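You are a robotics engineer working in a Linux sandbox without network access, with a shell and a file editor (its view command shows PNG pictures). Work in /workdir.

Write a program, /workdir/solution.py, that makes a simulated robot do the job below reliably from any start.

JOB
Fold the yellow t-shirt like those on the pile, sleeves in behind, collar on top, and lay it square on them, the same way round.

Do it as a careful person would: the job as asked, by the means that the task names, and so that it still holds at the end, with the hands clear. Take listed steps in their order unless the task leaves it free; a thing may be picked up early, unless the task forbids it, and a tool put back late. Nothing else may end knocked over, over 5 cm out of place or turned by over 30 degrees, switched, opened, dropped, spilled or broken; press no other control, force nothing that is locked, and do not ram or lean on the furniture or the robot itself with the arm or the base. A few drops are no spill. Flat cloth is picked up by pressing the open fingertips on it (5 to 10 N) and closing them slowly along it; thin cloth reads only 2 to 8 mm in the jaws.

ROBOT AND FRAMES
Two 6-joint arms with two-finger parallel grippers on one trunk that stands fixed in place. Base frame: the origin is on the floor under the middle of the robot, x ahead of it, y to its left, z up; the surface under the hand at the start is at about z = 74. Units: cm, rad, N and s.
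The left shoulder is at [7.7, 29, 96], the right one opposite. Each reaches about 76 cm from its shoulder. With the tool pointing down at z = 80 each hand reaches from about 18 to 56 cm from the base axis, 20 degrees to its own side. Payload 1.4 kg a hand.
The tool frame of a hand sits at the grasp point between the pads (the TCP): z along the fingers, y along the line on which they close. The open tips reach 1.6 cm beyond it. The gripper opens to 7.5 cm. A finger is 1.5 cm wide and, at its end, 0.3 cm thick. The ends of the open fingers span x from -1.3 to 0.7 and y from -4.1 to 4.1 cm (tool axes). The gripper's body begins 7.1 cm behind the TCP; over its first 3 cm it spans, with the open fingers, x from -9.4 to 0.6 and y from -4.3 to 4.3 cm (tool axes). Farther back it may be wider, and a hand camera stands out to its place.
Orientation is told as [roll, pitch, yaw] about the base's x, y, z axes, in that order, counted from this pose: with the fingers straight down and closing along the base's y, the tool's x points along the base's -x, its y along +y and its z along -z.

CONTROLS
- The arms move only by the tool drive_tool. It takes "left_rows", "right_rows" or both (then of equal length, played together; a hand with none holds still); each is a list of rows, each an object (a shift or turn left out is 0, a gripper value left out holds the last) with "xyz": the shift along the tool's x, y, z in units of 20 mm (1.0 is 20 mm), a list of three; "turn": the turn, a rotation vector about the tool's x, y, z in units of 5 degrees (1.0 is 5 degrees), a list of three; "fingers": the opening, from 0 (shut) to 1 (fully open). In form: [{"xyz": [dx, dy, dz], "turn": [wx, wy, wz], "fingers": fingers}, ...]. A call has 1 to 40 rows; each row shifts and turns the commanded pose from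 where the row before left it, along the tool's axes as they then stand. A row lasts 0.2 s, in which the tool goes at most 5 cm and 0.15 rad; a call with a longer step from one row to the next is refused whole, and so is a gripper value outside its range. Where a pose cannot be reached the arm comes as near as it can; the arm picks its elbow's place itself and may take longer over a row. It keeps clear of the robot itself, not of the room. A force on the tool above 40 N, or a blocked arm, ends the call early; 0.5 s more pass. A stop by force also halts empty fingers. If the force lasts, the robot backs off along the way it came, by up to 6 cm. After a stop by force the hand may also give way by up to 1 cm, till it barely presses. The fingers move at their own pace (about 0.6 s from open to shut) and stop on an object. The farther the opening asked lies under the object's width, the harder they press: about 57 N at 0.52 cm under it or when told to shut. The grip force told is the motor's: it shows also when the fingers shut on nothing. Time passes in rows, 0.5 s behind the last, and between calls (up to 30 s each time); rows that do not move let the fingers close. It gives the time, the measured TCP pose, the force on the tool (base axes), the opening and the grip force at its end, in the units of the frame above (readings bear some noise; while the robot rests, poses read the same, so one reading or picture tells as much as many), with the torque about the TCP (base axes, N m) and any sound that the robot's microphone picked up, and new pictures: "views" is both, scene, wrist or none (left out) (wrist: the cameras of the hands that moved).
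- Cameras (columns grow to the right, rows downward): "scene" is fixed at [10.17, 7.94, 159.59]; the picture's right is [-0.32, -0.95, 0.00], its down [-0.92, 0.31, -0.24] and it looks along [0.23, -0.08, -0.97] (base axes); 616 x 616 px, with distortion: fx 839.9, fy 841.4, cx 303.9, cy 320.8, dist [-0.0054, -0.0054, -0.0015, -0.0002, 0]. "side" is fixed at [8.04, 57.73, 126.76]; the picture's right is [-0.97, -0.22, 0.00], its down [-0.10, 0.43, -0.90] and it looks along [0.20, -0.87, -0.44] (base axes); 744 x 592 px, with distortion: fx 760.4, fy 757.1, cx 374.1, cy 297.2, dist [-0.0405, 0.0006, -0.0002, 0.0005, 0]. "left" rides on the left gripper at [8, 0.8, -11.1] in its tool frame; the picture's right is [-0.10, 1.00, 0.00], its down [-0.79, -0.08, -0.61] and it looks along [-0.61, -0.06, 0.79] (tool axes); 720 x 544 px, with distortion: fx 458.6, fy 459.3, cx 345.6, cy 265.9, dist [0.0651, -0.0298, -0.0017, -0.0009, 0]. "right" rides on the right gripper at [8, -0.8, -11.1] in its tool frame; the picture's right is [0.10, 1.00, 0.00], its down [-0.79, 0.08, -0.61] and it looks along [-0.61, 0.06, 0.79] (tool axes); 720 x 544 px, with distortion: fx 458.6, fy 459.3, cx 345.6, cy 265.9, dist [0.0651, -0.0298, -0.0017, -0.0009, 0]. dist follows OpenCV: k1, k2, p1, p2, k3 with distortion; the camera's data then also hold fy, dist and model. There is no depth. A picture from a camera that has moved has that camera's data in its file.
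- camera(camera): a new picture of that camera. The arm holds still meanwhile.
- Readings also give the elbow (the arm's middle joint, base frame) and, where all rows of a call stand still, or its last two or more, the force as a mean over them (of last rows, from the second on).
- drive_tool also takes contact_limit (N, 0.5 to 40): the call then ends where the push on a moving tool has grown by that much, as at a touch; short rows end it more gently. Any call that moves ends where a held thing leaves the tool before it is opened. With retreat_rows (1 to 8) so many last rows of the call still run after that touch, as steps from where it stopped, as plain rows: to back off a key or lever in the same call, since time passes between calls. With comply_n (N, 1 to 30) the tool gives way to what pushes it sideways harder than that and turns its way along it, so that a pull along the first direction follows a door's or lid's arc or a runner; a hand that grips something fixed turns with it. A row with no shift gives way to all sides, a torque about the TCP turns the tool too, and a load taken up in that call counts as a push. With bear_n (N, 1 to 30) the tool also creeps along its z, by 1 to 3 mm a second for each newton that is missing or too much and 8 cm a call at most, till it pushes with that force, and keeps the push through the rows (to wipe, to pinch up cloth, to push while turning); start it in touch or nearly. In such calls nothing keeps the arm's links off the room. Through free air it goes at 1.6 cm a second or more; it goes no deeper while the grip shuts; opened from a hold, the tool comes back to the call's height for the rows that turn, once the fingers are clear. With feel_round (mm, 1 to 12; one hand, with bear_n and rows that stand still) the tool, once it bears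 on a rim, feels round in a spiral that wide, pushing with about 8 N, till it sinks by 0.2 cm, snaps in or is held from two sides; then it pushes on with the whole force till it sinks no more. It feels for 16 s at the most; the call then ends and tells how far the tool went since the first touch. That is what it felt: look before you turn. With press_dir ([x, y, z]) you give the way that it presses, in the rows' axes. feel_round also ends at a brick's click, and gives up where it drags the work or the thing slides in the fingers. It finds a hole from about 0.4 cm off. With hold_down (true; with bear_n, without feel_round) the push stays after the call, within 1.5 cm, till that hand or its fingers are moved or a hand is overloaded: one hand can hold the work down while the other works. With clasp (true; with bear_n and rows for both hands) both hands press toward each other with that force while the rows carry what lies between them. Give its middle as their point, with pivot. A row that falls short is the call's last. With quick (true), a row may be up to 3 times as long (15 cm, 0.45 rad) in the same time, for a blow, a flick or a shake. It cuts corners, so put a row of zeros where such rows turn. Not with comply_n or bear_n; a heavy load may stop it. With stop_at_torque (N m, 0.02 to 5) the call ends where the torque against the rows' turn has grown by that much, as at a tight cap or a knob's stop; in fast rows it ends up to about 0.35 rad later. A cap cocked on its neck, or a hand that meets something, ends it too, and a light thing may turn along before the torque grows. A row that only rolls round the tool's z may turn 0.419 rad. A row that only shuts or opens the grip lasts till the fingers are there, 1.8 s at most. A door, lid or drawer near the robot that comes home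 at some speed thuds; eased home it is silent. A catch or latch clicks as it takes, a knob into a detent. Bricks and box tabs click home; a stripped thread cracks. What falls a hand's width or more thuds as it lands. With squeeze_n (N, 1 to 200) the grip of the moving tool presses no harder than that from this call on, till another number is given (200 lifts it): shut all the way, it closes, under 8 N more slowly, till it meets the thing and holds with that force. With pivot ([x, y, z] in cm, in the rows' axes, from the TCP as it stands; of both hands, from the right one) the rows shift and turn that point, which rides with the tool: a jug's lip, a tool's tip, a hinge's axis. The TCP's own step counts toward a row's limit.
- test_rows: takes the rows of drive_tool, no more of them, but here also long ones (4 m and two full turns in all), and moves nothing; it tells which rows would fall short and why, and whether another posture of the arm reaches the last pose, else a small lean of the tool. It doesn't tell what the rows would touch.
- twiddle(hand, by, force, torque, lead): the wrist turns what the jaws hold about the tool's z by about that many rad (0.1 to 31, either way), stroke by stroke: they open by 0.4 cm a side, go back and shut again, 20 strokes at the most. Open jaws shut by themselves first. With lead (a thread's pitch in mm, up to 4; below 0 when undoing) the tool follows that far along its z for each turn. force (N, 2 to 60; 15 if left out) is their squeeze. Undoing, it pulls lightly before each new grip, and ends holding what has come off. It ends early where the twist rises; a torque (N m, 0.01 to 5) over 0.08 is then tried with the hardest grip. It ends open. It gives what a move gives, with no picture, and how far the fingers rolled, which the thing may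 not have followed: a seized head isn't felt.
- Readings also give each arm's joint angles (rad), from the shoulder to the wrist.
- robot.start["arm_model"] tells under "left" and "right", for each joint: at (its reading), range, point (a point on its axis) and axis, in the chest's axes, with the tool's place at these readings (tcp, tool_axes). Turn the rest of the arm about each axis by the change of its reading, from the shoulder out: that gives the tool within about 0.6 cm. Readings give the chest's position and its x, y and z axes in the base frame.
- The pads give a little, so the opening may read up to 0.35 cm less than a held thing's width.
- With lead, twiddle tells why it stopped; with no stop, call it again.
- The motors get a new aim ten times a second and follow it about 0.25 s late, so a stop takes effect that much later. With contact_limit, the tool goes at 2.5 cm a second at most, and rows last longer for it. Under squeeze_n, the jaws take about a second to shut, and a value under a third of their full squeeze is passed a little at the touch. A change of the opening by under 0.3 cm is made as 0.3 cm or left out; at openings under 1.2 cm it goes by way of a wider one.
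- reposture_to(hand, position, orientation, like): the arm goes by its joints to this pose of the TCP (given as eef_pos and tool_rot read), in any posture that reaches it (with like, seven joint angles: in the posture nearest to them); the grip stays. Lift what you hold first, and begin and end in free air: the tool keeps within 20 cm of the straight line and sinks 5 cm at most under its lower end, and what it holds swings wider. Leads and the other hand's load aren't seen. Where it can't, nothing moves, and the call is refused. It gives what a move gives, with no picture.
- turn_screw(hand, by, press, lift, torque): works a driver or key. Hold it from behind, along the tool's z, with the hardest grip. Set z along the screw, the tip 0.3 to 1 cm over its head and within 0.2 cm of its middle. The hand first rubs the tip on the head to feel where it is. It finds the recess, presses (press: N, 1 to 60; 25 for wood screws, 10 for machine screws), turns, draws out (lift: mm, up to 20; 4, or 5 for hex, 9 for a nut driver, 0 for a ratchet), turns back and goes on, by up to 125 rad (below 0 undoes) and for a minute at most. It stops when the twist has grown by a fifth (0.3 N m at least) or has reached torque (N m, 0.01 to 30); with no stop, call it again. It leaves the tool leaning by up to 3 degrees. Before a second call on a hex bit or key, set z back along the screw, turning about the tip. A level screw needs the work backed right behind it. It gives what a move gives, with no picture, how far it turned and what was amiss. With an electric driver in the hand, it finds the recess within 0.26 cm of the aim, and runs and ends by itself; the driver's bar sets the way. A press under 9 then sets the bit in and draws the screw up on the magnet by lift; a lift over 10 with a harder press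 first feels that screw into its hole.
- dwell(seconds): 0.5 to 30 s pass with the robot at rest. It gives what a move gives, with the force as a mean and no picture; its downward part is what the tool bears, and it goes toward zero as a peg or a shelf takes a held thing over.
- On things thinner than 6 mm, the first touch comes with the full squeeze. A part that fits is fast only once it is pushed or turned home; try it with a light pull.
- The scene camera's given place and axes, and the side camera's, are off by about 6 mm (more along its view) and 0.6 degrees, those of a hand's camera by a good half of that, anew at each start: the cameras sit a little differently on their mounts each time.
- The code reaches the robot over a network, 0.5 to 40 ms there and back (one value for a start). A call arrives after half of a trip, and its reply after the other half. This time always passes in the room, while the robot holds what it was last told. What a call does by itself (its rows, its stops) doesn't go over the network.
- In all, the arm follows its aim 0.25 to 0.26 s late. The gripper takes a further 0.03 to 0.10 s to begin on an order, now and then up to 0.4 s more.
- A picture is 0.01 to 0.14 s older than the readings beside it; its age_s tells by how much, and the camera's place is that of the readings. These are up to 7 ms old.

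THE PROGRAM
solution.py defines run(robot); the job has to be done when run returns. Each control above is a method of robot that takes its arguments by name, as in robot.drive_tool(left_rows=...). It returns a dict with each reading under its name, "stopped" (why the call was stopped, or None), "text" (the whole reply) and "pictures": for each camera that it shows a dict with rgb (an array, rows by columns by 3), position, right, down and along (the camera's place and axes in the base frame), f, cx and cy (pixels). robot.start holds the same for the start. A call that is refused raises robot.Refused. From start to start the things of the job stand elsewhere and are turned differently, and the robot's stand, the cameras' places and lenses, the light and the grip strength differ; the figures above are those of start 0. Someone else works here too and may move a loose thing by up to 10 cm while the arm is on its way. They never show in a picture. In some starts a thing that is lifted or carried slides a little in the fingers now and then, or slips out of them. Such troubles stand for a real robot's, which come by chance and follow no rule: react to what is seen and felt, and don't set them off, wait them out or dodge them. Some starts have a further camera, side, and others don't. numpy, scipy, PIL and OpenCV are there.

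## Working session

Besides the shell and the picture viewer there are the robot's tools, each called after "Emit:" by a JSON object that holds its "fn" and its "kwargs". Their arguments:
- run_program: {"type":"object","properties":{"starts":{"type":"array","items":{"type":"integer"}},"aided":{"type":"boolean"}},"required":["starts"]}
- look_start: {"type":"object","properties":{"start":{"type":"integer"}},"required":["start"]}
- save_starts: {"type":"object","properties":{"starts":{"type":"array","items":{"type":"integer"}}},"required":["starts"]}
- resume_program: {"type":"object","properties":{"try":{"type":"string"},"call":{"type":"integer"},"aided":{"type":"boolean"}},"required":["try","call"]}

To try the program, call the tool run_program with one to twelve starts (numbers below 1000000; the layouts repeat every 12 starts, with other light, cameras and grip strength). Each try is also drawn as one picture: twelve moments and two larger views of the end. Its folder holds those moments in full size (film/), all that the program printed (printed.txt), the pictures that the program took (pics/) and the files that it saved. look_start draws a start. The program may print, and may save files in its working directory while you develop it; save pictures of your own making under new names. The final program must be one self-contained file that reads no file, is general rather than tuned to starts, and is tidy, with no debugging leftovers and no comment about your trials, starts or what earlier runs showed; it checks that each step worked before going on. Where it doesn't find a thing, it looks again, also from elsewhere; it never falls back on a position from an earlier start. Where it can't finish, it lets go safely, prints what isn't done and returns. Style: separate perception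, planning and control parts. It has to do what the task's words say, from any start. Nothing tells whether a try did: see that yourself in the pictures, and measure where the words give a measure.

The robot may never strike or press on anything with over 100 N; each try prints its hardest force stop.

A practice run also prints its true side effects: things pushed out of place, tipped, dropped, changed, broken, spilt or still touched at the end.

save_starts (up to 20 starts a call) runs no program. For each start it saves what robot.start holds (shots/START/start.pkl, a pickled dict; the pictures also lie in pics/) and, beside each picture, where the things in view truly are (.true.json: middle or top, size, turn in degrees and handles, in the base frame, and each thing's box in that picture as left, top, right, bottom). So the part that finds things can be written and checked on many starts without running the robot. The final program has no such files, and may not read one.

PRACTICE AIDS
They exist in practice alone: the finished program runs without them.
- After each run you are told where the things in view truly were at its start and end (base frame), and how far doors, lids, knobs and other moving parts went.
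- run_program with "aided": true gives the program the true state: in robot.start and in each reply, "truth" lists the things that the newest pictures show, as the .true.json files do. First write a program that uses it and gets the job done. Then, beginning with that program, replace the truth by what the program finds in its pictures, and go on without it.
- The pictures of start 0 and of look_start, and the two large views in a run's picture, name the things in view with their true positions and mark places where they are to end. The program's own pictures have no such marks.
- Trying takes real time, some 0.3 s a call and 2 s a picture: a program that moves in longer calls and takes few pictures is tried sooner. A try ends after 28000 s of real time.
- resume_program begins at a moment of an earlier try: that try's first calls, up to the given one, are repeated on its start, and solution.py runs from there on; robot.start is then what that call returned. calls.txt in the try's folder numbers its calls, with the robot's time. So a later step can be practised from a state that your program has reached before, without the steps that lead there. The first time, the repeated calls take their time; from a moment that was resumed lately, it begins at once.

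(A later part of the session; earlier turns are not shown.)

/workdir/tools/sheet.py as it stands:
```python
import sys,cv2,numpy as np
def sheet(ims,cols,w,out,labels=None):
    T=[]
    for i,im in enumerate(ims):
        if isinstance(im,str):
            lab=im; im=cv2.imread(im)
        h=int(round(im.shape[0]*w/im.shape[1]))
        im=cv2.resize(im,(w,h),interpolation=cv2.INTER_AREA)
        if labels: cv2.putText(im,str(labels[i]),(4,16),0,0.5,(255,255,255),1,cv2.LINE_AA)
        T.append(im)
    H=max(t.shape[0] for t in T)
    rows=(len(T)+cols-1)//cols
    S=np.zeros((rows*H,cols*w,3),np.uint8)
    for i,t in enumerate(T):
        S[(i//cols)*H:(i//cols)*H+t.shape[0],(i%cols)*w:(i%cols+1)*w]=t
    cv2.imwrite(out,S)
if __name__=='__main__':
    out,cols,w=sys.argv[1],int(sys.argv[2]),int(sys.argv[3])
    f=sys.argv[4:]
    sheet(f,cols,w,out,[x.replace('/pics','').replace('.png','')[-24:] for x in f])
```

View /workdir/v/a.jpg

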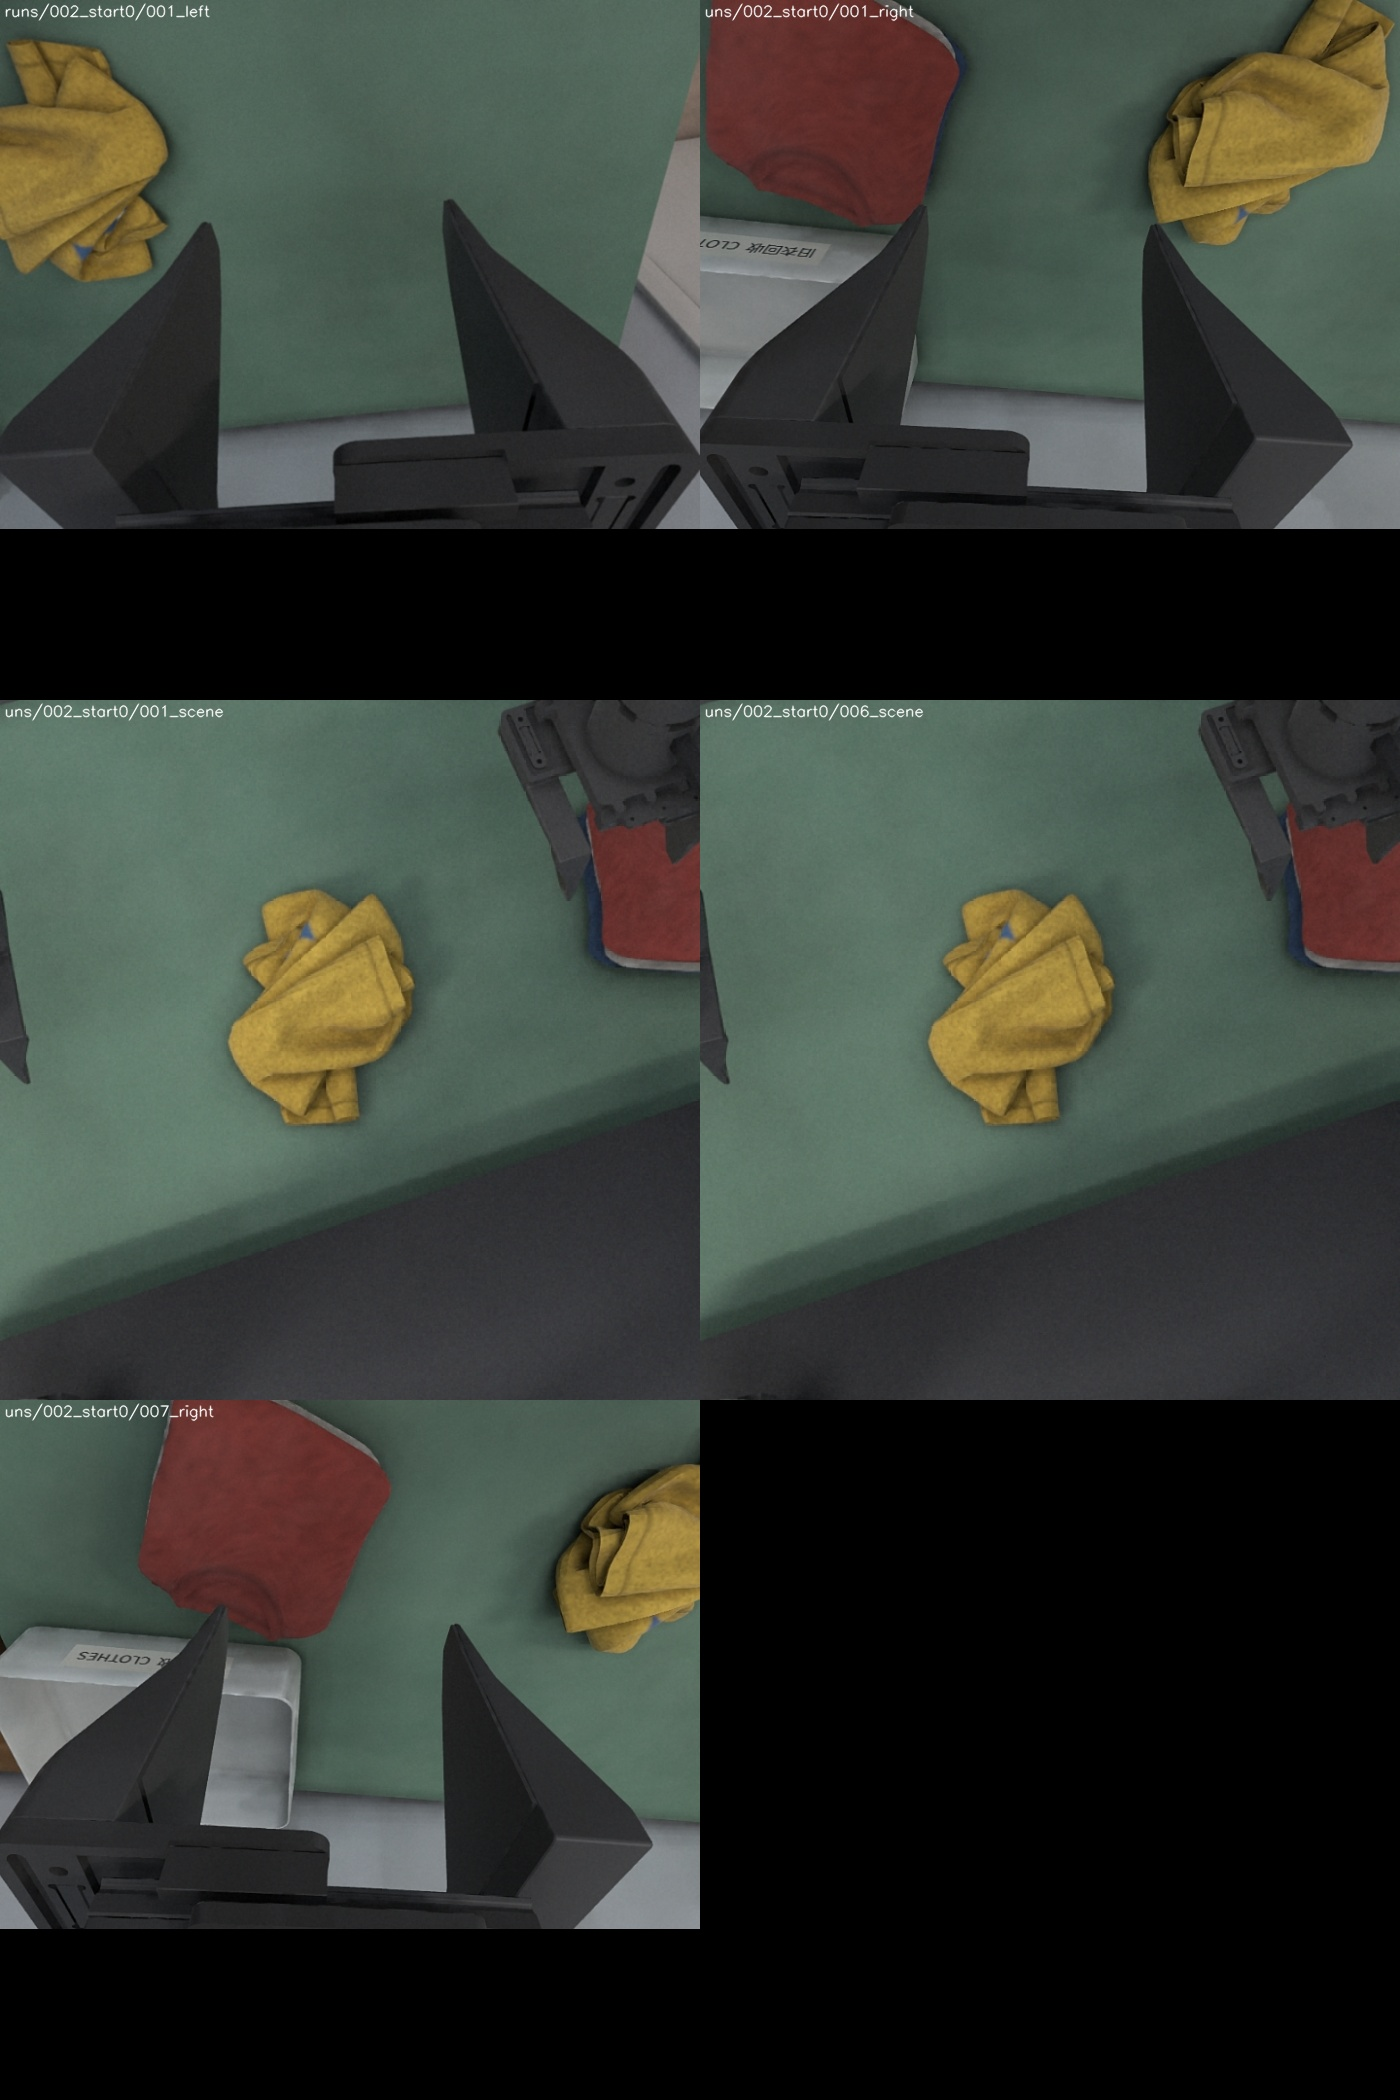

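```bash
cd /workdir; mkdir -p dev; cat > dev/kin.py <<'E'
import numpy as np, cv2
from scipy.spatial.transform import Rotation as Rot, Slerp
HANDS=('left','right')
SIDE={'left':1.0,'right':-1.0}
DOWN=np.diag([-1.0,1.0,-1.0])
def unit(v):
    v=np.asarray(v,float); return v/max(np.linalg.norm(v),1e-9)
def rotvec(v): return Rot.from_rotvec(v).as_matrix()
def from_rpy(rpy): return Rot.from_euler('xyz',rpy).as_matrix()@DOWN
def to_rpy(R): return Rot.from_matrix(R@DOWN.T).as_euler('xyz')
def wrap(a): return (a+np.pi)%(2*np.pi)-np.pi
def tool(yaw=0.0,tilt=0.0,heading=0.0):
    """fingers down, turned by yaw, then leaned by tilt so that they point toward heading"""
    return rotvec(tilt*np.array([np.sin(heading),-np.cos(heading),0]))@rotvec([0,0,yaw])@DOWN
class Kin:
    def __init__(s,start,hand):
        m=start['arm_model'][hand]; s.side=SIDE[hand]
        chest=np.array(start['chest position']); P=np.array(m['point'])+chest; A=np.array(m['axis']); q=np.array(m['at'])
        s.range=np.array(m['range']); s.base=P[0][:2]; s.zs=P[1][2]; s.off=np.linalg.norm(P[1][:2]-P[0][:2])
        s.l1=np.linalg.norm(P[3]-P[1]); s.l2=np.linalg.norm(P[4]-P[3])
        f=P[4]-P[3]; s.bend=q[1]+q[3]-np.arctan2(np.hypot(f[0],f[1]),f[2])
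        W=P[5]+A[5]*((P[6]-P[5])@A[5]); s.l3=np.linalg.norm(W-P[4])
        s.w=np.array(m['tool_axes'])@(W-np.array(m['tcp'])-chest)
    def ik(s,p,R):
        W=p+R@s.w; d=W[:2]-s.base; az=np.arctan2(d[1],d[0])
        e=np.array([np.cos(az),np.sin(az),0]); n=np.array([-e[1],e[0],0]); z=R[:,2]
        pitch=np.arctan2(z@e,z[2])%(2*np.pi); lat=np.arcsin(np.clip(z@n,-1,1))
        r=np.hypot(*d)-s.off-s.l3*np.sin(pitch); h=W[2]-s.zs-s.l3*np.cos(pitch); D=np.hypot(r,h)
        slack=s.l1+s.l2-D
        c=np.clip((D*D-s.l1**2-s.l2**2)/(2*s.l1*s.l2),-1,1); el=np.arccos(c)
        q2=np.arctan2(r,h)-np.arctan2(s.l2*np.sin(el),s.l1+s.l2*c); q4=el+s.bend; q5=pitch-q2-q4
        a6=np.cos(pitch)*e-np.sin(pitch)*np.array([0,0,1.0])
        roll=np.arctan2(R[:,0]@np.cross(z,a6),R[:,0]@a6)
        q=np.array([-s.side*az,q2,0,q4,q5,np.pi/2+s.side*lat,-s.side*roll])
        return q,slack
    def margin(s,p,R):
        q,slack=s.ik(p,R); m=np.minimum(q-s.range[:,0],s.range[:,1]-q); m[2]=9
        return min(m.min(),(slack-0.5)/15)
E
cat > dev/t.py <<'E'
import pickle,sys; sys.path.insert(0,'/workdir/dev')
from kin import *
np.set_printoptions(precision=3,suppress=True,linewidth=200)
d=pickle.load(open('/workdir/shots/0/start.pkl','rb'))
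for h in HANDS:
    k=Kin(d,h); print(vars(k)); print(k.ik(np.array(d[h+'_eef_pos']),from_rpy(d[h+'_tool_rot'])),d[h+'_joint angles'])
k=Kin(d,'left')
for z in (75,85,95,105,115,125,135):
  print(z,end=': ')
  for t in (0,15,30,45,60,75,90):
    ok=[r for r in range(5,80) if k.margin(np.array([6.+r,30,z]),tool(0,np.radians(t),0))>0.03]
    print(t,(min(ok),max(ok)) if ok else None,end=' ')
  print()
E
python3 dev/t.py
```

```text
{'side': 1.0, 'range': array([[-2.583,  3.019],
       [-1.536,  2.059],
       [ 0.   ,  0.   ],
       [ 0.035,  3.054],
       [-1.536,  1.536],
       [ 0.035,  3.107],
       [-2.059,  2.059]]), 'base': array([ 6.  , 30.01]), 'zs': np.float64(95.99), 'off': np.float64(1.996997746618659), 'l1': np.float64(26.396753588272933), 'l2': np.float64(25.224174912175027), 'bend': np.float64(0.24044221042881198), 'l3': np.float64(7.406259480295789), 'w': array([ -4.405,  -0.003, -16.63 ])}
(array([0.511, 0.22 , 0.   , 1.608, 1.306, 1.56 , 0.505]), np.float64(11.593535064734532)) [0.511, 0.222, 0.0, 1.606, 1.307, 1.56, 0.504]
{'side': -1.0, 'range': array([[-2.583,  3.019],
       [-1.536,  2.059],
       [ 0.   ,  0.   ],
       [ 0.035,  3.054],
       [-1.536,  1.536],
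       [ 0.035,  3.107],
       [-2.059,  2.059]]), 'base': array([  6.  , -29.99]), 'zs': np.float64(95.99), 'off': np.float64(1.999699977496624), 'l1': np.float64(26.400310604233425), 'l2': np.float64(25.227114381157428), 'bend': np.float64(0.24025561246332572), 'l3': np.float64(7.395447508120847), 'w': array([ -4.402,   0.003, -16.635])}
(array([0.533, 0.26 , 0.   , 1.559, 1.317, 1.564, 0.523]), np.float64(10.80830149565113)) [0.534, 0.258, 0.0, 1.56, 1.316, 1.566, 0.524]
75: 0 (7, 48) 15 (13, 54) 30 (20, 60) 45 (26, 66) 60 (33, 71) 75 (48, 73) 90 (59, 73) 
85: 0 (5, 46) 15 (5, 52) 30 (7, 59) 45 (14, 65) 60 (29, 71) 75 (35, 74) 90 (54, 76) 
95: 0 (5, 41) 15 (5, 48) 30 (5, 55) 45 (9, 62) 60 (16, 69) 75 (22, 73) 90 (35, 76) 
105: 0 None 15 (14, 40) 30 (9, 49) 45 (9, 57) 60 (13, 64) 75 (16, 70) 90 (23, 74) 
115: 0 None 15 None 30 (24, 35) 45 (12, 48) 60 (13, 57) 75 (15, 65) 90 (17, 70) 
125: 0 None 15 None 30 None 45 None 60 (14, 44) 75 (15, 55) 90 (17, 64) 
135: 0 None 15 None 30 None 45 None 60 None 75 (17, 34) 90 (17, 52) 
```

```bash
cd /workdir; cat > dev/ctl.py <<'E'
from kin import *
import time
np.set_printoptions(precision=2,suppress=True,linewidth=200)
class Rig:
    def __init__(s,robot,kin_start=None):
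        import pickle
        s.robot=robot; s.last=dict(robot.start); st=robot.start if 'arm_model' in robot.start else pickle.load(open('/workdir/shots/0/start.pkl','rb'))
        s.kin={h:Kin(st,h) for h in HANDS}
        s.cmd={h:s.pose(h) for h in HANDS}; s.pics=dict(robot.start.get('pictures',{})); s.anchor=True; s.verbose=True
    def pose(s,h): return np.array(s.last[h+'_eef_pos'],float),from_rpy(s.last[h+'_tool_rot'])
    def take(s,r):
        s.last.update(r); s.pics.update(r.get('pictures',{})); return r
    def cam(s,c): return s.take(s.robot.camera(camera=c))['pictures'][c]
    def shirt(s):
        for t in s.last.get('truth',[]):
            if 'yellow' in t['name']: return t
    def report(s,r,hands,t0):
        if not s.verbose: return
        o=f"t={r['time_s']} ({time.time()-t0:.1f}s)"
        for h in hands:
            p,R=s.pose(h); c,C=s.cmd[h]
            o+=f" {h[0]}:{p} err{p-c} {np.degrees(Rot.from_matrix(R@C.T).as_rotvec()).round(1)} F{np.array(r[h+'_wrist_force'])} w{r[h+'_gripper_width']}"
        extra={k:v for k,v in r.items() if k not in s.robot.start and k not in('pictures','truth','text') and 'allow' not in k}
        print(o,r['stopped'] or '',extra or '')
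    def play(s,paths,**kw):
        """paths: hand -> list of (p,R,fingers) one a row"""
        n=max(len(v) for v in paths.values()); views=kw.pop('views',None)
        for i in range(0,n,40):
            args={}
            for h,path in paths.items():
                p,R=s.pose(h) if s.anchor else s.cmd[h]; rows=[]
                path=list(path)+[path[-1]]*(n-len(path))
                for q,Q,f in path[i:i+40]:
                    row={'xyz':(R.T@(q-p)/2).tolist(),'turn':(Rot.from_matrix(R.T@Q).as_rotvec()/np.radians(5)).tolist()}
                    if f is not None: row['fingers']=float(f)
                    rows.append(row); p,R=q,Q
                s.cmd[h]=(p,R); args[h+'_rows']=rows
            if views and i+40>=n: args['views']=views
            t0=time.time(); r=s.take(s.robot.drive_tool(**args,**kw)); s.report(r,paths,t0)
            if r['stopped']:
                for h in paths: s.cmd[h]=s.pose(h)
                break
        return r
    def move(s,step=3.0,turn=0.12,**kw):
        """left=[(p,R,fingers),...] waypoints, both hands in step"""
        goals={h:kw.pop(h) for h in HANDS if h in kw}
        goals={h:(g if isinstance(g,list) else [g]) for h,g in goals.items() if g is not None}
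        cur={h:(s.pose(h) if s.anchor else s.cmd[h]) for h in goals}; paths={h:[] for h in goals}
        for k in range(max(len(g) for g in goals.values())):
            seg={}; n=1
            for h,g in goals.items():
                w=list(g[min(k,len(g)-1)])+[None,None]; p0,R0=cur[h]
                p=p0 if w[0] is None else np.array(w[0],float); R=R0 if w[1] is None else w[1]
                rv=Rot.from_matrix(R0.T@R).as_rotvec(); seg[h]=(p0,R0,p,rv,w[2]); cur[h]=(p,R)
                n=max(n,int(np.ceil(max(np.linalg.norm(p-p0)/step,np.linalg.norm(rv)/turn))))
            for h,(p0,R0,p,rv,f) in seg.items():
                paths[h]+=[(p0+(p-p0)*i/n,R0@rotvec(rv*i/n),f) for i in range(1,n+1)]
        return s.play(paths,**kw)
    def grip(s,hands,f,n=1,**kw):
        t0=time.time()
        r=s.take(s.robot.drive_tool(**{h+'_rows':[{'fingers':x} for x in (f if isinstance(f,list) else [f]*n)] for h in hands},**kw)); s.report(r,hands,t0); return r
E
cat > solution.py <<'E'
import sys; sys.path.insert(0,'/workdir/dev')
from ctl import *
def run(robot):
    g=Rig(robot); g.anchor=False
    D=tool()
    for p in ([45,20,90],[45,20,80],[30,30,80],[48,30,82],[48,30,81],[48,30,80],[48,30,79],[48,30,78],[30,20,78]):
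        g.move(left=(p,D))
    print('press')
    for z in (77,76,75.5,75,74.5,74,73.5,73,80):
        g.move(left=([30,20,z],D),step=1)
    g.anchor=True
    print('anchor')
    for p in ([45,20,90],[45,20,80],[30,30,80],[48,30,82],[48,30,81],[48,30,80],[48,30,79],[48,30,78],[30,20,78]):
        g.move(left=(p,D))
    print(g.move(left=([30,20,72],D),step=0.5,contact_limit=5)['text'])
    print(g.grip(['left'],1,n=5,bear_n=7)['text'])
    g.move(left=([30,20,85],D))
E
```

```text
(no output)
```

Emit:
{"fn": "run_program", "kwargs": {"starts": [0]}}

```text
start 0: the program ran to its end; ended at 37 s after 30 calls; force stops 2, the hardest at 58 N; side effects: none; picture: runs/003_start0/film.png
truly, at the start (base frame, cm): yellow t-shirt middle [37.7, 0.4, 76.2], its own corners (two of the hem, then the upper outer ends) [[34.4, -6.0, 75.7], [33.4, -3.0, 74.1], [39.1, -2.1, 74.1], [28.6, 7.7, 74.1]], the middle of its top edge [40.2, 3.3, 74.4], 23% lying open; folded red t-shirt middle [37.9, -35.3, 79.1], turned -109.0 degrees; folded white t-shirt middle [37.4, -36.0, 77.0], turned -108.0 degrees; folded blue t-shirt middle [38.0, -35.6, 75.0], turned -110.0 degrees
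truly, at the end (base frame, cm): yellow t-shirt middle [37.7, 0.4, 76.2], its own corners (two of the hem, then the upper outer ends) [[34.4, -6.0, 75.7], [33.4, -3.0, 74.1], [39.1, -2.1, 74.1], [28.6, 7.7, 74.1]], the middle of its top edge [40.2, 3.3, 74.4], 23% lying open; folded red t-shirt middle [37.9, -35.3, 79.1], turned -109.0 degrees; folded white t-shirt middle [37.4, -36.0, 77.0], turned -108.0 degrees; folded blue t-shirt middle [38.0, -35.6, 75.0], turned -110.0 degrees
the commanded pose now lies on the row's line, as far along as the tool got {'stops so far': '2, the hardest at 58 N', 'stopped in row 7 (left hand)': "the force on the tool changed by as much as was asked; the commanded pose now lies on the row's line, as far along as the tool got"}
time_s: 34.4
left_eef_pos: [30.06, 19.7, 75.65]
left_tool_rot: [-0.009, 0.002, 0.002]
left_wrist_force: [2.0, 0.2, 2.9]
left_ft_torque: [-0.16, 0.01, 0.01]
left_gripper_width: 7.5
left_grasp_force: 0.0
left_joint angles: [0.342, 0.49, 0.0, 2.213, 0.436, 1.562, 0.344]
left_elbow: [19.6, 25.2, 119.32]
right_eef_pos: [30.96, -12.58, 97.27]
right_tool_rot: [0.009, -0.003, 0.01]
right_wrist_force: [-0.5, 0.3, 0.2]
right_ft_torque: [0.01, 0.0, -0.01]
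right_gripper_width: 7.5
right_grasp_force: 0.1
right_joint angles: [0.534, 0.26, 0.0, 1.56, 1.316, 1.564, 0.524]
right_elbow: [13.52, -25.49, 121.51]
left joints allow a turn about the tool's z of: [2.618, -1.745]
chest position: [-0.0, 0.01, 95.99]
chest axes: [[1.0, 0.0, 0.0], [0.0, 1.0, 0.0], [0.0, 0.0, 1.0]]
stops so far: 2, the hardest at 58 N
stopped in row 7 (left hand): the force on the tool changed by as much as was asked; the commanded pose now lies on the row's line, as far along as the tool got
t=36.0 (1.2s) l:[30.07 19.75 75.54] err[ 0.01  0.05 -0.11] [-0.   0.2  0.1] F[-1.3  0.9  9.5] w7.5  {'left_mean force': [-0.23, 1.09, 7.91], 'right_mean force': [0.03, 0.18, -0.14], 'stops so far': '2, the hardest at 58 N'}
time_s: 36.0
left_eef_pos: [30.07, 19.75, 75.54]
left_tool_rot: [-0.009, 0.006, 0.003]
left_wrist_force: [-1.3, 0.9, 9.5]
left_mean force: [-0.23, 1.09, 7.91]
left_ft_torque: [-0.34, -0.02, 0.02]
left_gripper_width: 7.5
left_grasp_force: 0.1
left_joint angles: [0.34, 0.494, 0.0, 2.211, 0.436, 1.562, 0.344]
left_elbow: [19.7, 25.19, 119.2]
right_eef_pos: [30.96, -12.58, 97.27]
right_tool_rot: [0.009, -0.003, 0.01]
right_wrist_force: [1.3, -0.1, 0.4]
right_mean force: [0.03, 0.18, -0.14]
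right_ft_torque: [0.02, 0.0, 0.02]
right_gripper_width: 7.5
right_grasp_force: 0.0
right_joint angles: [0.534, 0.26, 0.0, 1.56, 1.316, 1.564, 0.524]
right_elbow: [13.52, -25.49, 121.51]
left joints allow a turn about the tool's z of: [2.618, -1.745]
chest position: [-0.01, 0.01, 95.99]
chest axes: [[1.0, 0.0, 0.0001], [0.0, 1.0, 0.0], [-0.0001, 0.0, 1.0]]
stops so far: 2, the hardest at 58 N
t=37.3 (0.8s) l:[30.49 19.75 84.59] err[ 0.49 -0.25 -0.41] [-0.3 -1.4  0.3] F[ 0.6  1.1 -1.2] w7.5  {'stops so far': '2, the hardest at 58 N'}
```

```bash
cd /workdir; cat $(ls -d runs/* | tail -1)/printed.txt | grep -v -e chest -e elbow -e joint -e ^right_
```

```text
t=1.8 (1.0s) l:[45.09 19.71 90.1 ] err[ 0.09 -0.29  0.1 ] [-0.3 -0.5  0.5] F[-3.1  0.8 -0.8] w7.5  
t=3.2 (0.8s) l:[44.7  19.95 80.25] err[-0.3  -0.05  0.25] [-0.   0.9  0.2] F[-0.5  0.1  1. ] w7.5  
t=5.1 (1.1s) l:[29.65 29.97 79.97] err[-0.35 -0.03 -0.03] [0.1 1.1 0.7] F[ 1.7 -0.1 -1.6] w7.5  
t=7.1 (1.5s) l:[48.72 29.76 82.08] err[ 0.72 -0.24  0.08] [ 0.  -1.6  0.3] F[-3.1 -0.1  0.9] w7.5  
t=7.8 (0.5s) l:[48.01 29.78 81.33] err[ 0.01 -0.22  0.33] [-0.   0.3  0.3] F[-0.5 -0.6  1.3] w7.5  
t=8.6 (0.4s) l:[47.93 29.81 80.31] err[-0.07 -0.19  0.31] [-0.   0.3  0.3] F[-1.6 -0.4  1.5] w7.5  
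t=9.3 (0.4s) l:[47.95 29.81 79.38] err[-0.05 -0.19  0.38] [-0.   0.3  0.3] F[ 0.3 -0.3  1.9] w7.5  
t=10.1 (0.4s) l:[47.96 29.96 78.38] err[-0.04 -0.04  0.38] [-0.   0.3  0.3] F[-0.7  0.2  1.6] w7.5  
t=12.0 (1.1s) l:[29.7  20.02 77.91] err[-0.3   0.02 -0.09] [ 0.1  1.3 -1.1] F[ 1.9  0.6 -0.6] w7.5  
press
t=12.8 (0.8s) l:[29.86 19.9  77.1 ] err[-0.14 -0.1   0.1 ] [-0.1  0.6 -0.5] F[-0.4 -0.5  0.5] w7.5  
t=13.5 (0.4s) l:[29.92 19.95 76.12] err[-0.08 -0.05  0.12] [-0.1  0.6 -0.3] F[-0.9 -0.4  2. ] w7.5  
t=14.3 (0.4s) l:[29.94 19.92 75.62] err[-0.06 -0.08  0.12] [-0.1  0.4 -0.3] F[1.3 0.  3.1] w7.5  
t=15.0 (0.5s) l:[29.88 19.86 75.48] err[-0.12 -0.14  0.48] [-0.5  0.7 -0.3] F[ 1.2  0.7 15.3] w7.48  
t=15.8 (0.5s) l:[29.62 19.93 75.31] err[-0.38 -0.07  0.81] [-0.3  1.6 -0.3] F[ 3.4  3.4 28.8] w7.48  
t=16.5 (0.5s) l:[29.4  19.99 75.  ] err[-0.6  -0.01  1.  ] [-0.1  2.2 -0.3] F[ 2.6  3.  35.1] w7.48  
t=17.5 (0.5s) l:[29.79 19.82 75.43] err[-0.21 -0.18  1.93] [-0.6  1.7 -0.3] F[ 4.2  0.6 19.1] w7.48 stopped in row 1 (left hand): the force on the tool passed its limit at 46 N (the readings are from after the stop); the commanded pose is now the measured one {'stops so far': '1, the hardest at 46 N', 'stopped in row 1 (left hand)': 'the force on the tool passed its limit at 46 N (the readings are from after the stop); the commanded pose is now the measured one'}
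t=18.6 (1.0s) l:[29.84 19.81 75.42] err[-0.16 -0.19  2.42] [-0.6  2.  -0.3] F[ 3.7  1.3 18.8] w7.48 stopped in row 3 (left hand): the force on the tool passed its limit at 58 N (the readings are from after the stop); the commanded pose is now the measured one {'stops so far': '2, the hardest at 58 N', 'stopped in row 3 (left hand)': 'the force on the tool passed its limit at 58 N (the readings are from after the stop); the commanded pose is now the measured one'}
t=20.2 (0.9s) l:[29.56 20.06 79.42] err[-0.44  0.06 -0.58] [-0.2  0.7 -0.3] F[ 0.6  0.1 -1.2] w7.5  {'stops so far': '2, the hardest at 58 N'}
anchor
t=22.1 (1.1s) l:[45.7  19.53 89.88] err[ 0.7  -0.47 -0.12] [-0.4 -1.6  0.9] F[-1.9  1.  -0.3] w7.5  {'stops so far': '2, the hardest at 58 N'}
t=23.5 (0.8s) l:[43.6  20.57 80.32] err[-1.4   0.57  0.32] [ 0.7  2.5 -0.1] F[-1.   1.3  1.8] w7.5  {'stops so far': '2, the hardest at 58 N'}
t=25.4 (1.5s) l:[30.45 30.34 79.81] err[ 0.45  0.34 -0.19] [0.4 0.1 0.1] F[ 2.   0.1 -0.8] w7.5  {'stops so far': '2, the hardest at 58 N'}
t=27.4 (1.2s) l:[48.32 29.96 82.33] err[ 0.32 -0.04  0.33] [ 0.3 -1.6 -0.4] F[-3.6  1.2 -0.4] w7.5  {'stops so far': '2, the hardest at 58 N'}
t=28.2 (0.5s) l:[47.83 30.   81.1 ] err[-0.17  0.    0.1 ] [ 0.2  0.3 -0.2] F[-3.2 -0.1  0.5] w7.5  {'stops so far': '2, the hardest at 58 N'}
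t=29.0 (0.5s) l:[47.81 29.86 80.14] err[-0.19 -0.14  0.14] [ 0.1  0.8 -0.3] F[-0.9  1.2  1.2] w7.5  {'stops so far': '2, the hardest at 58 N'}
t=29.8 (0.8s) l:[47.82 30.   78.97] err[-0.18  0.   -0.03] [-0.2  0.2  0. ] F[-0.7  0.2  0.8] w7.5  {'stops so far': '2, the hardest at 58 N'}
t=30.5 (0.5s) l:[48.12 29.88 78.06] err[ 0.12 -0.12  0.06] [-0.2 -0.6 -0.2] F[-0.1  0.2  0.8] w7.5  {'stops so far': '2, the hardest at 58 N'}
t=32.5 (1.1s) l:[29.92 20.   77.6 ] err[-0.08  0.   -0.4 ] [-0.1  1.1 -0.7] F[ 2.3 -1.2 -0.6] w7.5  {'stops so far': '2, the hardest at 58 N'}
t=34.4 (1.2s) l:[30.06 19.7  75.65] err[ 0.06 -0.3   3.65] [-0.5  0.1  0.1] F[2.  0.2 2.9] w7.5 stopped in row 7 (left hand): the force on the tool changed by as much as was asked; the commanded pose now lies on the row's line, as far along as the tool got {'stops so far': '2, the hardest at 58 N', 'stopped in row 7 (left hand)': "the force on the tool changed by as much as was asked; the commanded pose now lies on the row's line, as far along as the tool got"}
time_s: 34.4
left_eef_pos: [30.06, 19.7, 75.65]
left_tool_rot: [-0.009, 0.002, 0.002]
left_wrist_force: [2.0, 0.2, 2.9]
left_ft_torque: [-0.16, 0.01, 0.01]
left_gripper_width: 7.5
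left_grasp_force: 0.0
stops so far: 2, the hardest at 58 N
stopped in row 7 (left hand): the force on the tool changed by as much as was asked; the commanded pose now lies on the row's line, as far along as the tool got
t=36.0 (1.2s) l:[30.07 19.75 75.54] err[ 0.01  0.05 -0.11] [-0.   0.2  0.1] F[-1.3  0.9  9.5] w7.5  {'left_mean force': [-0.23, 1.09, 7.91], 'right_mean force': [0.03, 0.18, -0.14], 'stops so far': '2, the hardest at 58 N'}
time_s: 36.0
left_eef_pos: [30.07, 19.75, 75.54]
left_tool_rot: [-0.009, 0.006, 0.003]
left_wrist_force: [-1.3, 0.9, 9.5]
left_mean force: [-0.23, 1.09, 7.91]
left_ft_torque: [-0.34, -0.02, 0.02]
left_gripper_width: 7.5
left_grasp_force: 0.1
stops so far: 2, the hardest at 58 N
t=37.3 (0.8s) l:[30.49 19.75 84.59] err[ 0.49 -0.25 -0.41] [-0.3 -1.4  0.3] F[ 0.6  1.1 -1.2] w7.5  {'stops so far': '2, the hardest at 58 N'}
```

```bash
cd /workdir; cat > dev/cam.py <<'E'
import numpy as np, cv2, json
class Cam:
    def __init__(s,pic):
        s.rgb=np.asarray(pic['rgb']); s.pos=np.array(pic['position'],float)
        s.R=np.array([pic['right'],pic['down'],pic['along']],float)
        s.K=np.array([[pic['f'],0,pic['cx']],[0,pic.get('fy',pic['f']),pic['cy']],[0,0,1.0]])
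        s.dist=np.array(pic.get('dist',np.zeros(5)),float)
    @staticmethod
    def load(path):
        path=path.replace('.png','').replace('.json','')
        d=json.load(open(path+'.json')); d['rgb']=cv2.imread(path+'.png')[:,:,::-1].copy(); return Cam(d)
    def project(s,P):
        P=np.asarray(P,float); c=(P-s.pos)@s.R.T; z=np.maximum(c[...,2],1e-3); x=c[...,0]/z; y=c[...,1]/z
        r2=np.minimum(x*x+y*y,1.5); k1,k2,p1,p2,k3=s.dist; g=1+r2*(k1+r2*(k2+r2*k3))
        u=x*g+2*p1*x*y+p2*(r2+2*x*x); v=y*g+p1*(r2+2*y*y)+2*p2*x*y
        out=np.stack([s.K[0,0]*u+s.K[0,2],s.K[1,1]*v+s.K[1,2]],-1); out[(c[...,2]<1)|(r2>=1.5)]=-1e4
        return out
    def rays(s,uv):
        uv=np.asarray(uv,float); n=cv2.undistortPoints(uv.reshape(-1,1,2),s.K,s.dist).reshape(-1,2)
        return (np.c_[n,np.ones(len(n))]@s.R).reshape(uv.shape[:-1]+(3,))
    def onplane(s,uv,z):
        d=s.rays(uv); return s.pos+d*((z-s.pos[2])/d[...,2:3])
    def ortho(s,z,x0=10,x1=90,y0=-60,y1=60,res=0.2,img=None):
        X,Y=np.meshgrid(np.arange(x1,x0,-res),np.arange(y1,y0,-res),indexing='ij')
        uv=s.project(np.stack([X,Y,np.full_like(X,z)],-1)).astype(np.float32)
        return cv2.remap(s.rgb if img is None else img,uv[...,0],uv[...,1],cv2.INTER_LINEAR)
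def triangulate(cams,uvs):
    A=np.zeros((3,3));b=np.zeros(3)
    for c,uv in zip(cams,uvs):
        d=c.rays(uv); d/=np.linalg.norm(d); M=np.eye(3)-np.outer(d,d); A+=M; b+=M@c.pos
    return np.linalg.solve(A,b)
E
sed -i 's/s.anchor=True; s.verbose/s.anchor=False; s.verbose/' dev/ctl.py
python3 - <<'E'
import re
s=open('/workdir/dev/ctl.py').read()
s=s.replace("import time\n","import time\nfrom cam import *\n_log=None\ndef log(*a):\n    global _log\n    if _log is None: _log=open('log.txt','w')\n    print(*a,file=_log,flush=True)\n")
s=s.replace("print(o,r['stopped'] or '',extra or '')","y=s.shirt(); log(o,(r['stopped'] or '')[:70],{k[:22]:str(v)[:90] for k,v in extra.items() if 'stop' not in k and 'mean' not in k} or '',(y['lies_open'] if y else ''))")
open('/workdir/dev/ctl.py','w').write(s)
E
cat > dev/t.py <<'E'
import sys; sys.path.insert(0,'/workdir/dev')
from cam import *
c=Cam.load('/workdir/runs/002_start0/pics/001_scene'); r=Cam.load('/workdir/runs/002_start0/pics/001_right')
k=616/700; k2=720/700
print(triangulate([c,r],[np.array([382,235])*k,np.array([1186-700,186])*k2]))
print(triangulate([c,r],[np.array([406,303])*k,np.array([1207-700,102])*k2]))
E
python3 dev/t.py
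cat > solution.py <<'E'
import sys; sys.path.insert(0,'/workdir/dev')
from ctl import *
def run(robot):
    g=Rig(robot)
    D=tool()
    g.move(left=([30,30,100],D),right=([38,-4.5,88],D),views='both')
    g.move(right=([38,-4.5,80],D,0.5),step=1,views='both')
    g.move(right=([38,-4.5,78.5],D,0.5),step=1,views='both')
    g.grip(['right'],0,n=3,views='both'); log(g.shirt())
    g.move(right=([38,-4.5,95],D),views='both'); g.cam('side'); log(g.shirt())
    g.move(right=([42,-4.5,125],tool(0.6,1.3,0.6)),views='both'); g.cam('side'); log(g.shirt())
E
```

```text
[39.37951775 -5.20491724 80.72534978]
[33.13832729 -5.25372988 79.11688971]
```

Emit:
{"fn": "run_program", "kwargs": {"starts": [0], "aided": true}}

```text
start 0: the program ran to its end; ended at 16 s after 8 calls; force stops 0; side effects: given tee is still touched; picture: runs/004_start0/film.png
truly, at the start (base frame, cm): yellow t-shirt middle [37.7, 0.4, 76.2], its own corners (two of the hem, then the upper outer ends) [[34.4, -6.0, 75.7], [33.4, -3.0, 74.1], [39.1, -2.1, 74.1], [28.6, 7.7, 74.1]], the middle of its top edge [40.2, 3.3, 74.4], 23% lying open; folded red t-shirt middle [37.9, -35.3, 79.1], turned -109.0 degrees; folded white t-shirt middle [37.4, -36.0, 77.0], turned -108.0 degrees; folded blue t-shirt middle [38.0, -35.6, 75.0], turned -110.0 degrees
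truly, at the end (base frame, cm): yellow t-shirt middle [44.4, -3.0, 103.7], its own corners (two of the hem, then the upper outer ends) [[42.1, -7.3, 113.9], [49.3, -1.8, 112.7], [45.7, -8.4, 89.2], [38.0, -7.3, 90.5]], the middle of its top edge [43.8, 1.0, 89.0], 11% lying open
```

```bash
cd /workdir; R=$(ls -d runs/* | tail -1); cat $R/log.txt; python3 tools/sheet.py v/a.jpg 4 400 $(ls $R/pics/00[1-9]*.png | grep -v left)
```

```text
t=1.8 (2.8s) l:[30.1  29.81 99.95] err[ 0.1  -0.19 -0.05] [ 0.  -0.2  1. ] F[ 1.4 -0.2 -0.3] w7.5 r:[37.88 -4.69 87.93] err[-0.12 -0.19 -0.07] [0.1 0.3 0.5] F[-2.5 -0.9 -0.2] w7.5   0.23
t=4.0 (4.7s) r:[37.86 -4.49 80.2 ] err[-0.14  0.01  0.2 ] [0.1 0.2 0.3] F[-0.4 -1.6  1.6] w3.81   0.23
t=5.0 (5.5s) r:[37.96 -4.54 78.77] err[-0.04 -0.04  0.27] [0.2 0.1 0.2] F[ 0.6 -0.1  1.1] w3.81   0.23
t=11.0 (25.4s) r:[38.02 -4.55 78.49] err[ 0.02 -0.05 -0.01] [0.3 0.2 0.1] F[0.4 0.6 0.9] w0.37   0.23
{'name': 'yellow t-shirt', 'centre': [37.8, -0.1, 75.9], 'corners': [[25.7, 1.0, 74.9], [43.1, -8.1, 77.6], [48.3, 3.1, 75.0], [27.4, 7.6, 74.2]], 'top_z': 79.7, 'own_corners': [[34.2, -6.3, 75.3], [33.4, -3.1, 74.1], [39.2, -2.2, 74.1], [28.6, 7.7, 74.1]], 'lies_open': 0.23, 'neck': [40.2, 3.2, 74.4]}
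t=12.8 (7.7s) r:[38.36 -4.27 94.75] err[ 0.36  0.23 -0.25] [ 1.  -1.   0.4] F[ 0.   0.  -1.6] w0.37   0.23
{'name': 'yellow t-shirt', 'centre': [38.5, -1.1, 79.0], 'corners': [[25.6, 1.0, 74.8], [44.6, -8.9, 80.5], [48.3, 3.1, 74.9], [27.4, 7.5, 74.2]], 'top_z': 94.6, 'own_corners': [[39.0, -10.0, 87.5], [45.8, -6.8, 80.8], [39.2, -2.2, 74.1], [28.6, 7.7, 74.1]], 'lies_open': 0.23, 'neck': [40.2, 3.2, 74.4]}
t=16.1 (11.2s) r:[ 41.97  -4.73 124.23] err[-0.03 -0.23 -0.77] [-0.7  1.6 -0.6] F[0.5 1.9 1.9] w0.37   0.11
{'name': 'yellow t-shirt', 'centre': [44.4, -3.0, 103.7], 'corners': [[35.4, -5.3, 114.3], [45.1, -9.8, 89.8], [52.4, 0.6, 89.3], [44.0, 5.9, 89.1]], 'top_z': 125.7, 'own_corners': [[42.1, -7.3, 113.9], [49.3, -1.9, 112.7], [45.6, -8.4, 89.2], [37.9, -7.1, 90.5]], 'lies_open': 0.11, 'neck': [43.8, 0.9, 89.0]}
```

View /workdir/v/a.jpg

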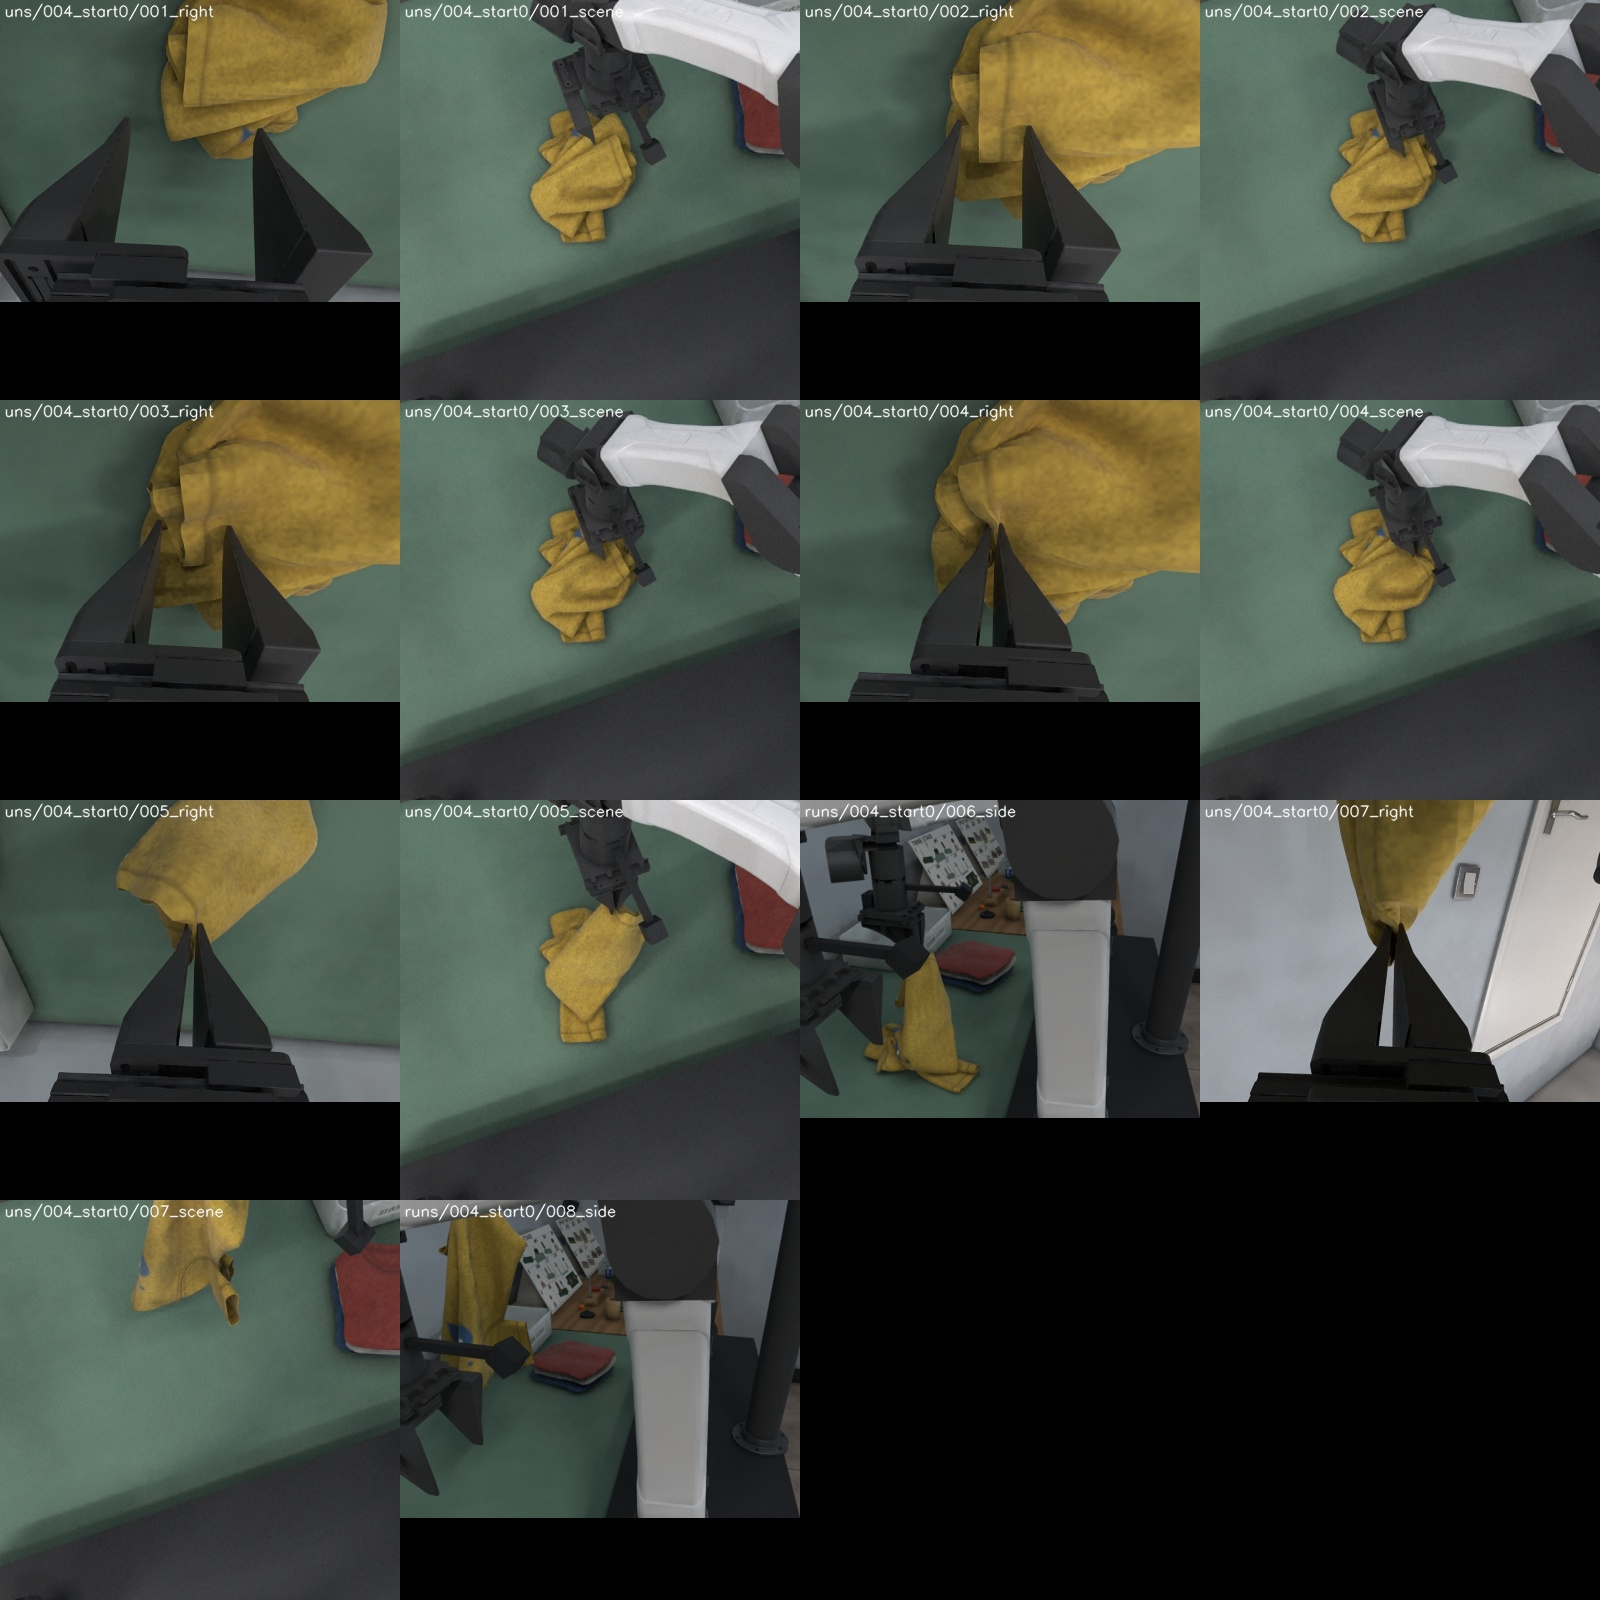

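```bash
cd /workdir; cat > dev/t.py <<'E'
import sys,pickle; sys.path.insert(0,'/workdir/dev'); sys.path.insert(0,'/workdir/tools')
from cam import *
from sheet import sheet
ims=[]
for i in range(12):
    out=None
    for j,cs in ((i,'scene'),(i+12,'scene'),(i,'side'),(i+12,'side'),(i,'left'),(i,'right')):
        if j>19: continue
        d=pickle.load(open(f'/workdir/shots/{j}/start.pkl','rb'))
        o=Cam(d['pictures'][cs]).ortho(74,0,110,-70,80,0.375)
        hsv=cv2.cvtColor(o,cv2.COLOR_RGB2HSV); good=(hsv[...,1]>50)&(hsv[...,2]>25)&((hsv[...,0]>15)|(hsv[...,1]>130))&(hsv[...,0]<95)|((hsv[...,1]>130)&(hsv[...,2]>40))
        if out is None: out=o.copy(); have=good
        else:
            m=(~have&good)|((out.max(2)==0)); out[m]=o[m]; have=have|good
    for x in range(0,110,10): cv2.line(out,(0,int((110-x)/.375)),(400,int((110-x)/.375)),(255,255,255) if x%50==0 else (120,120,120),1)
    for y in range(-60,80,30): cv2.line(out,(int((80-y)/.375),0),(int((80-y)/.375),400),(255,255,255) if y==0 else (120,120,120),1)
    ims.append(out[:,:,::-1].copy())
sheet(ims,4,400,'/workdir/v/a.jpg',range(12))
E
python3 dev/t.py
```

```text
(no output)
```

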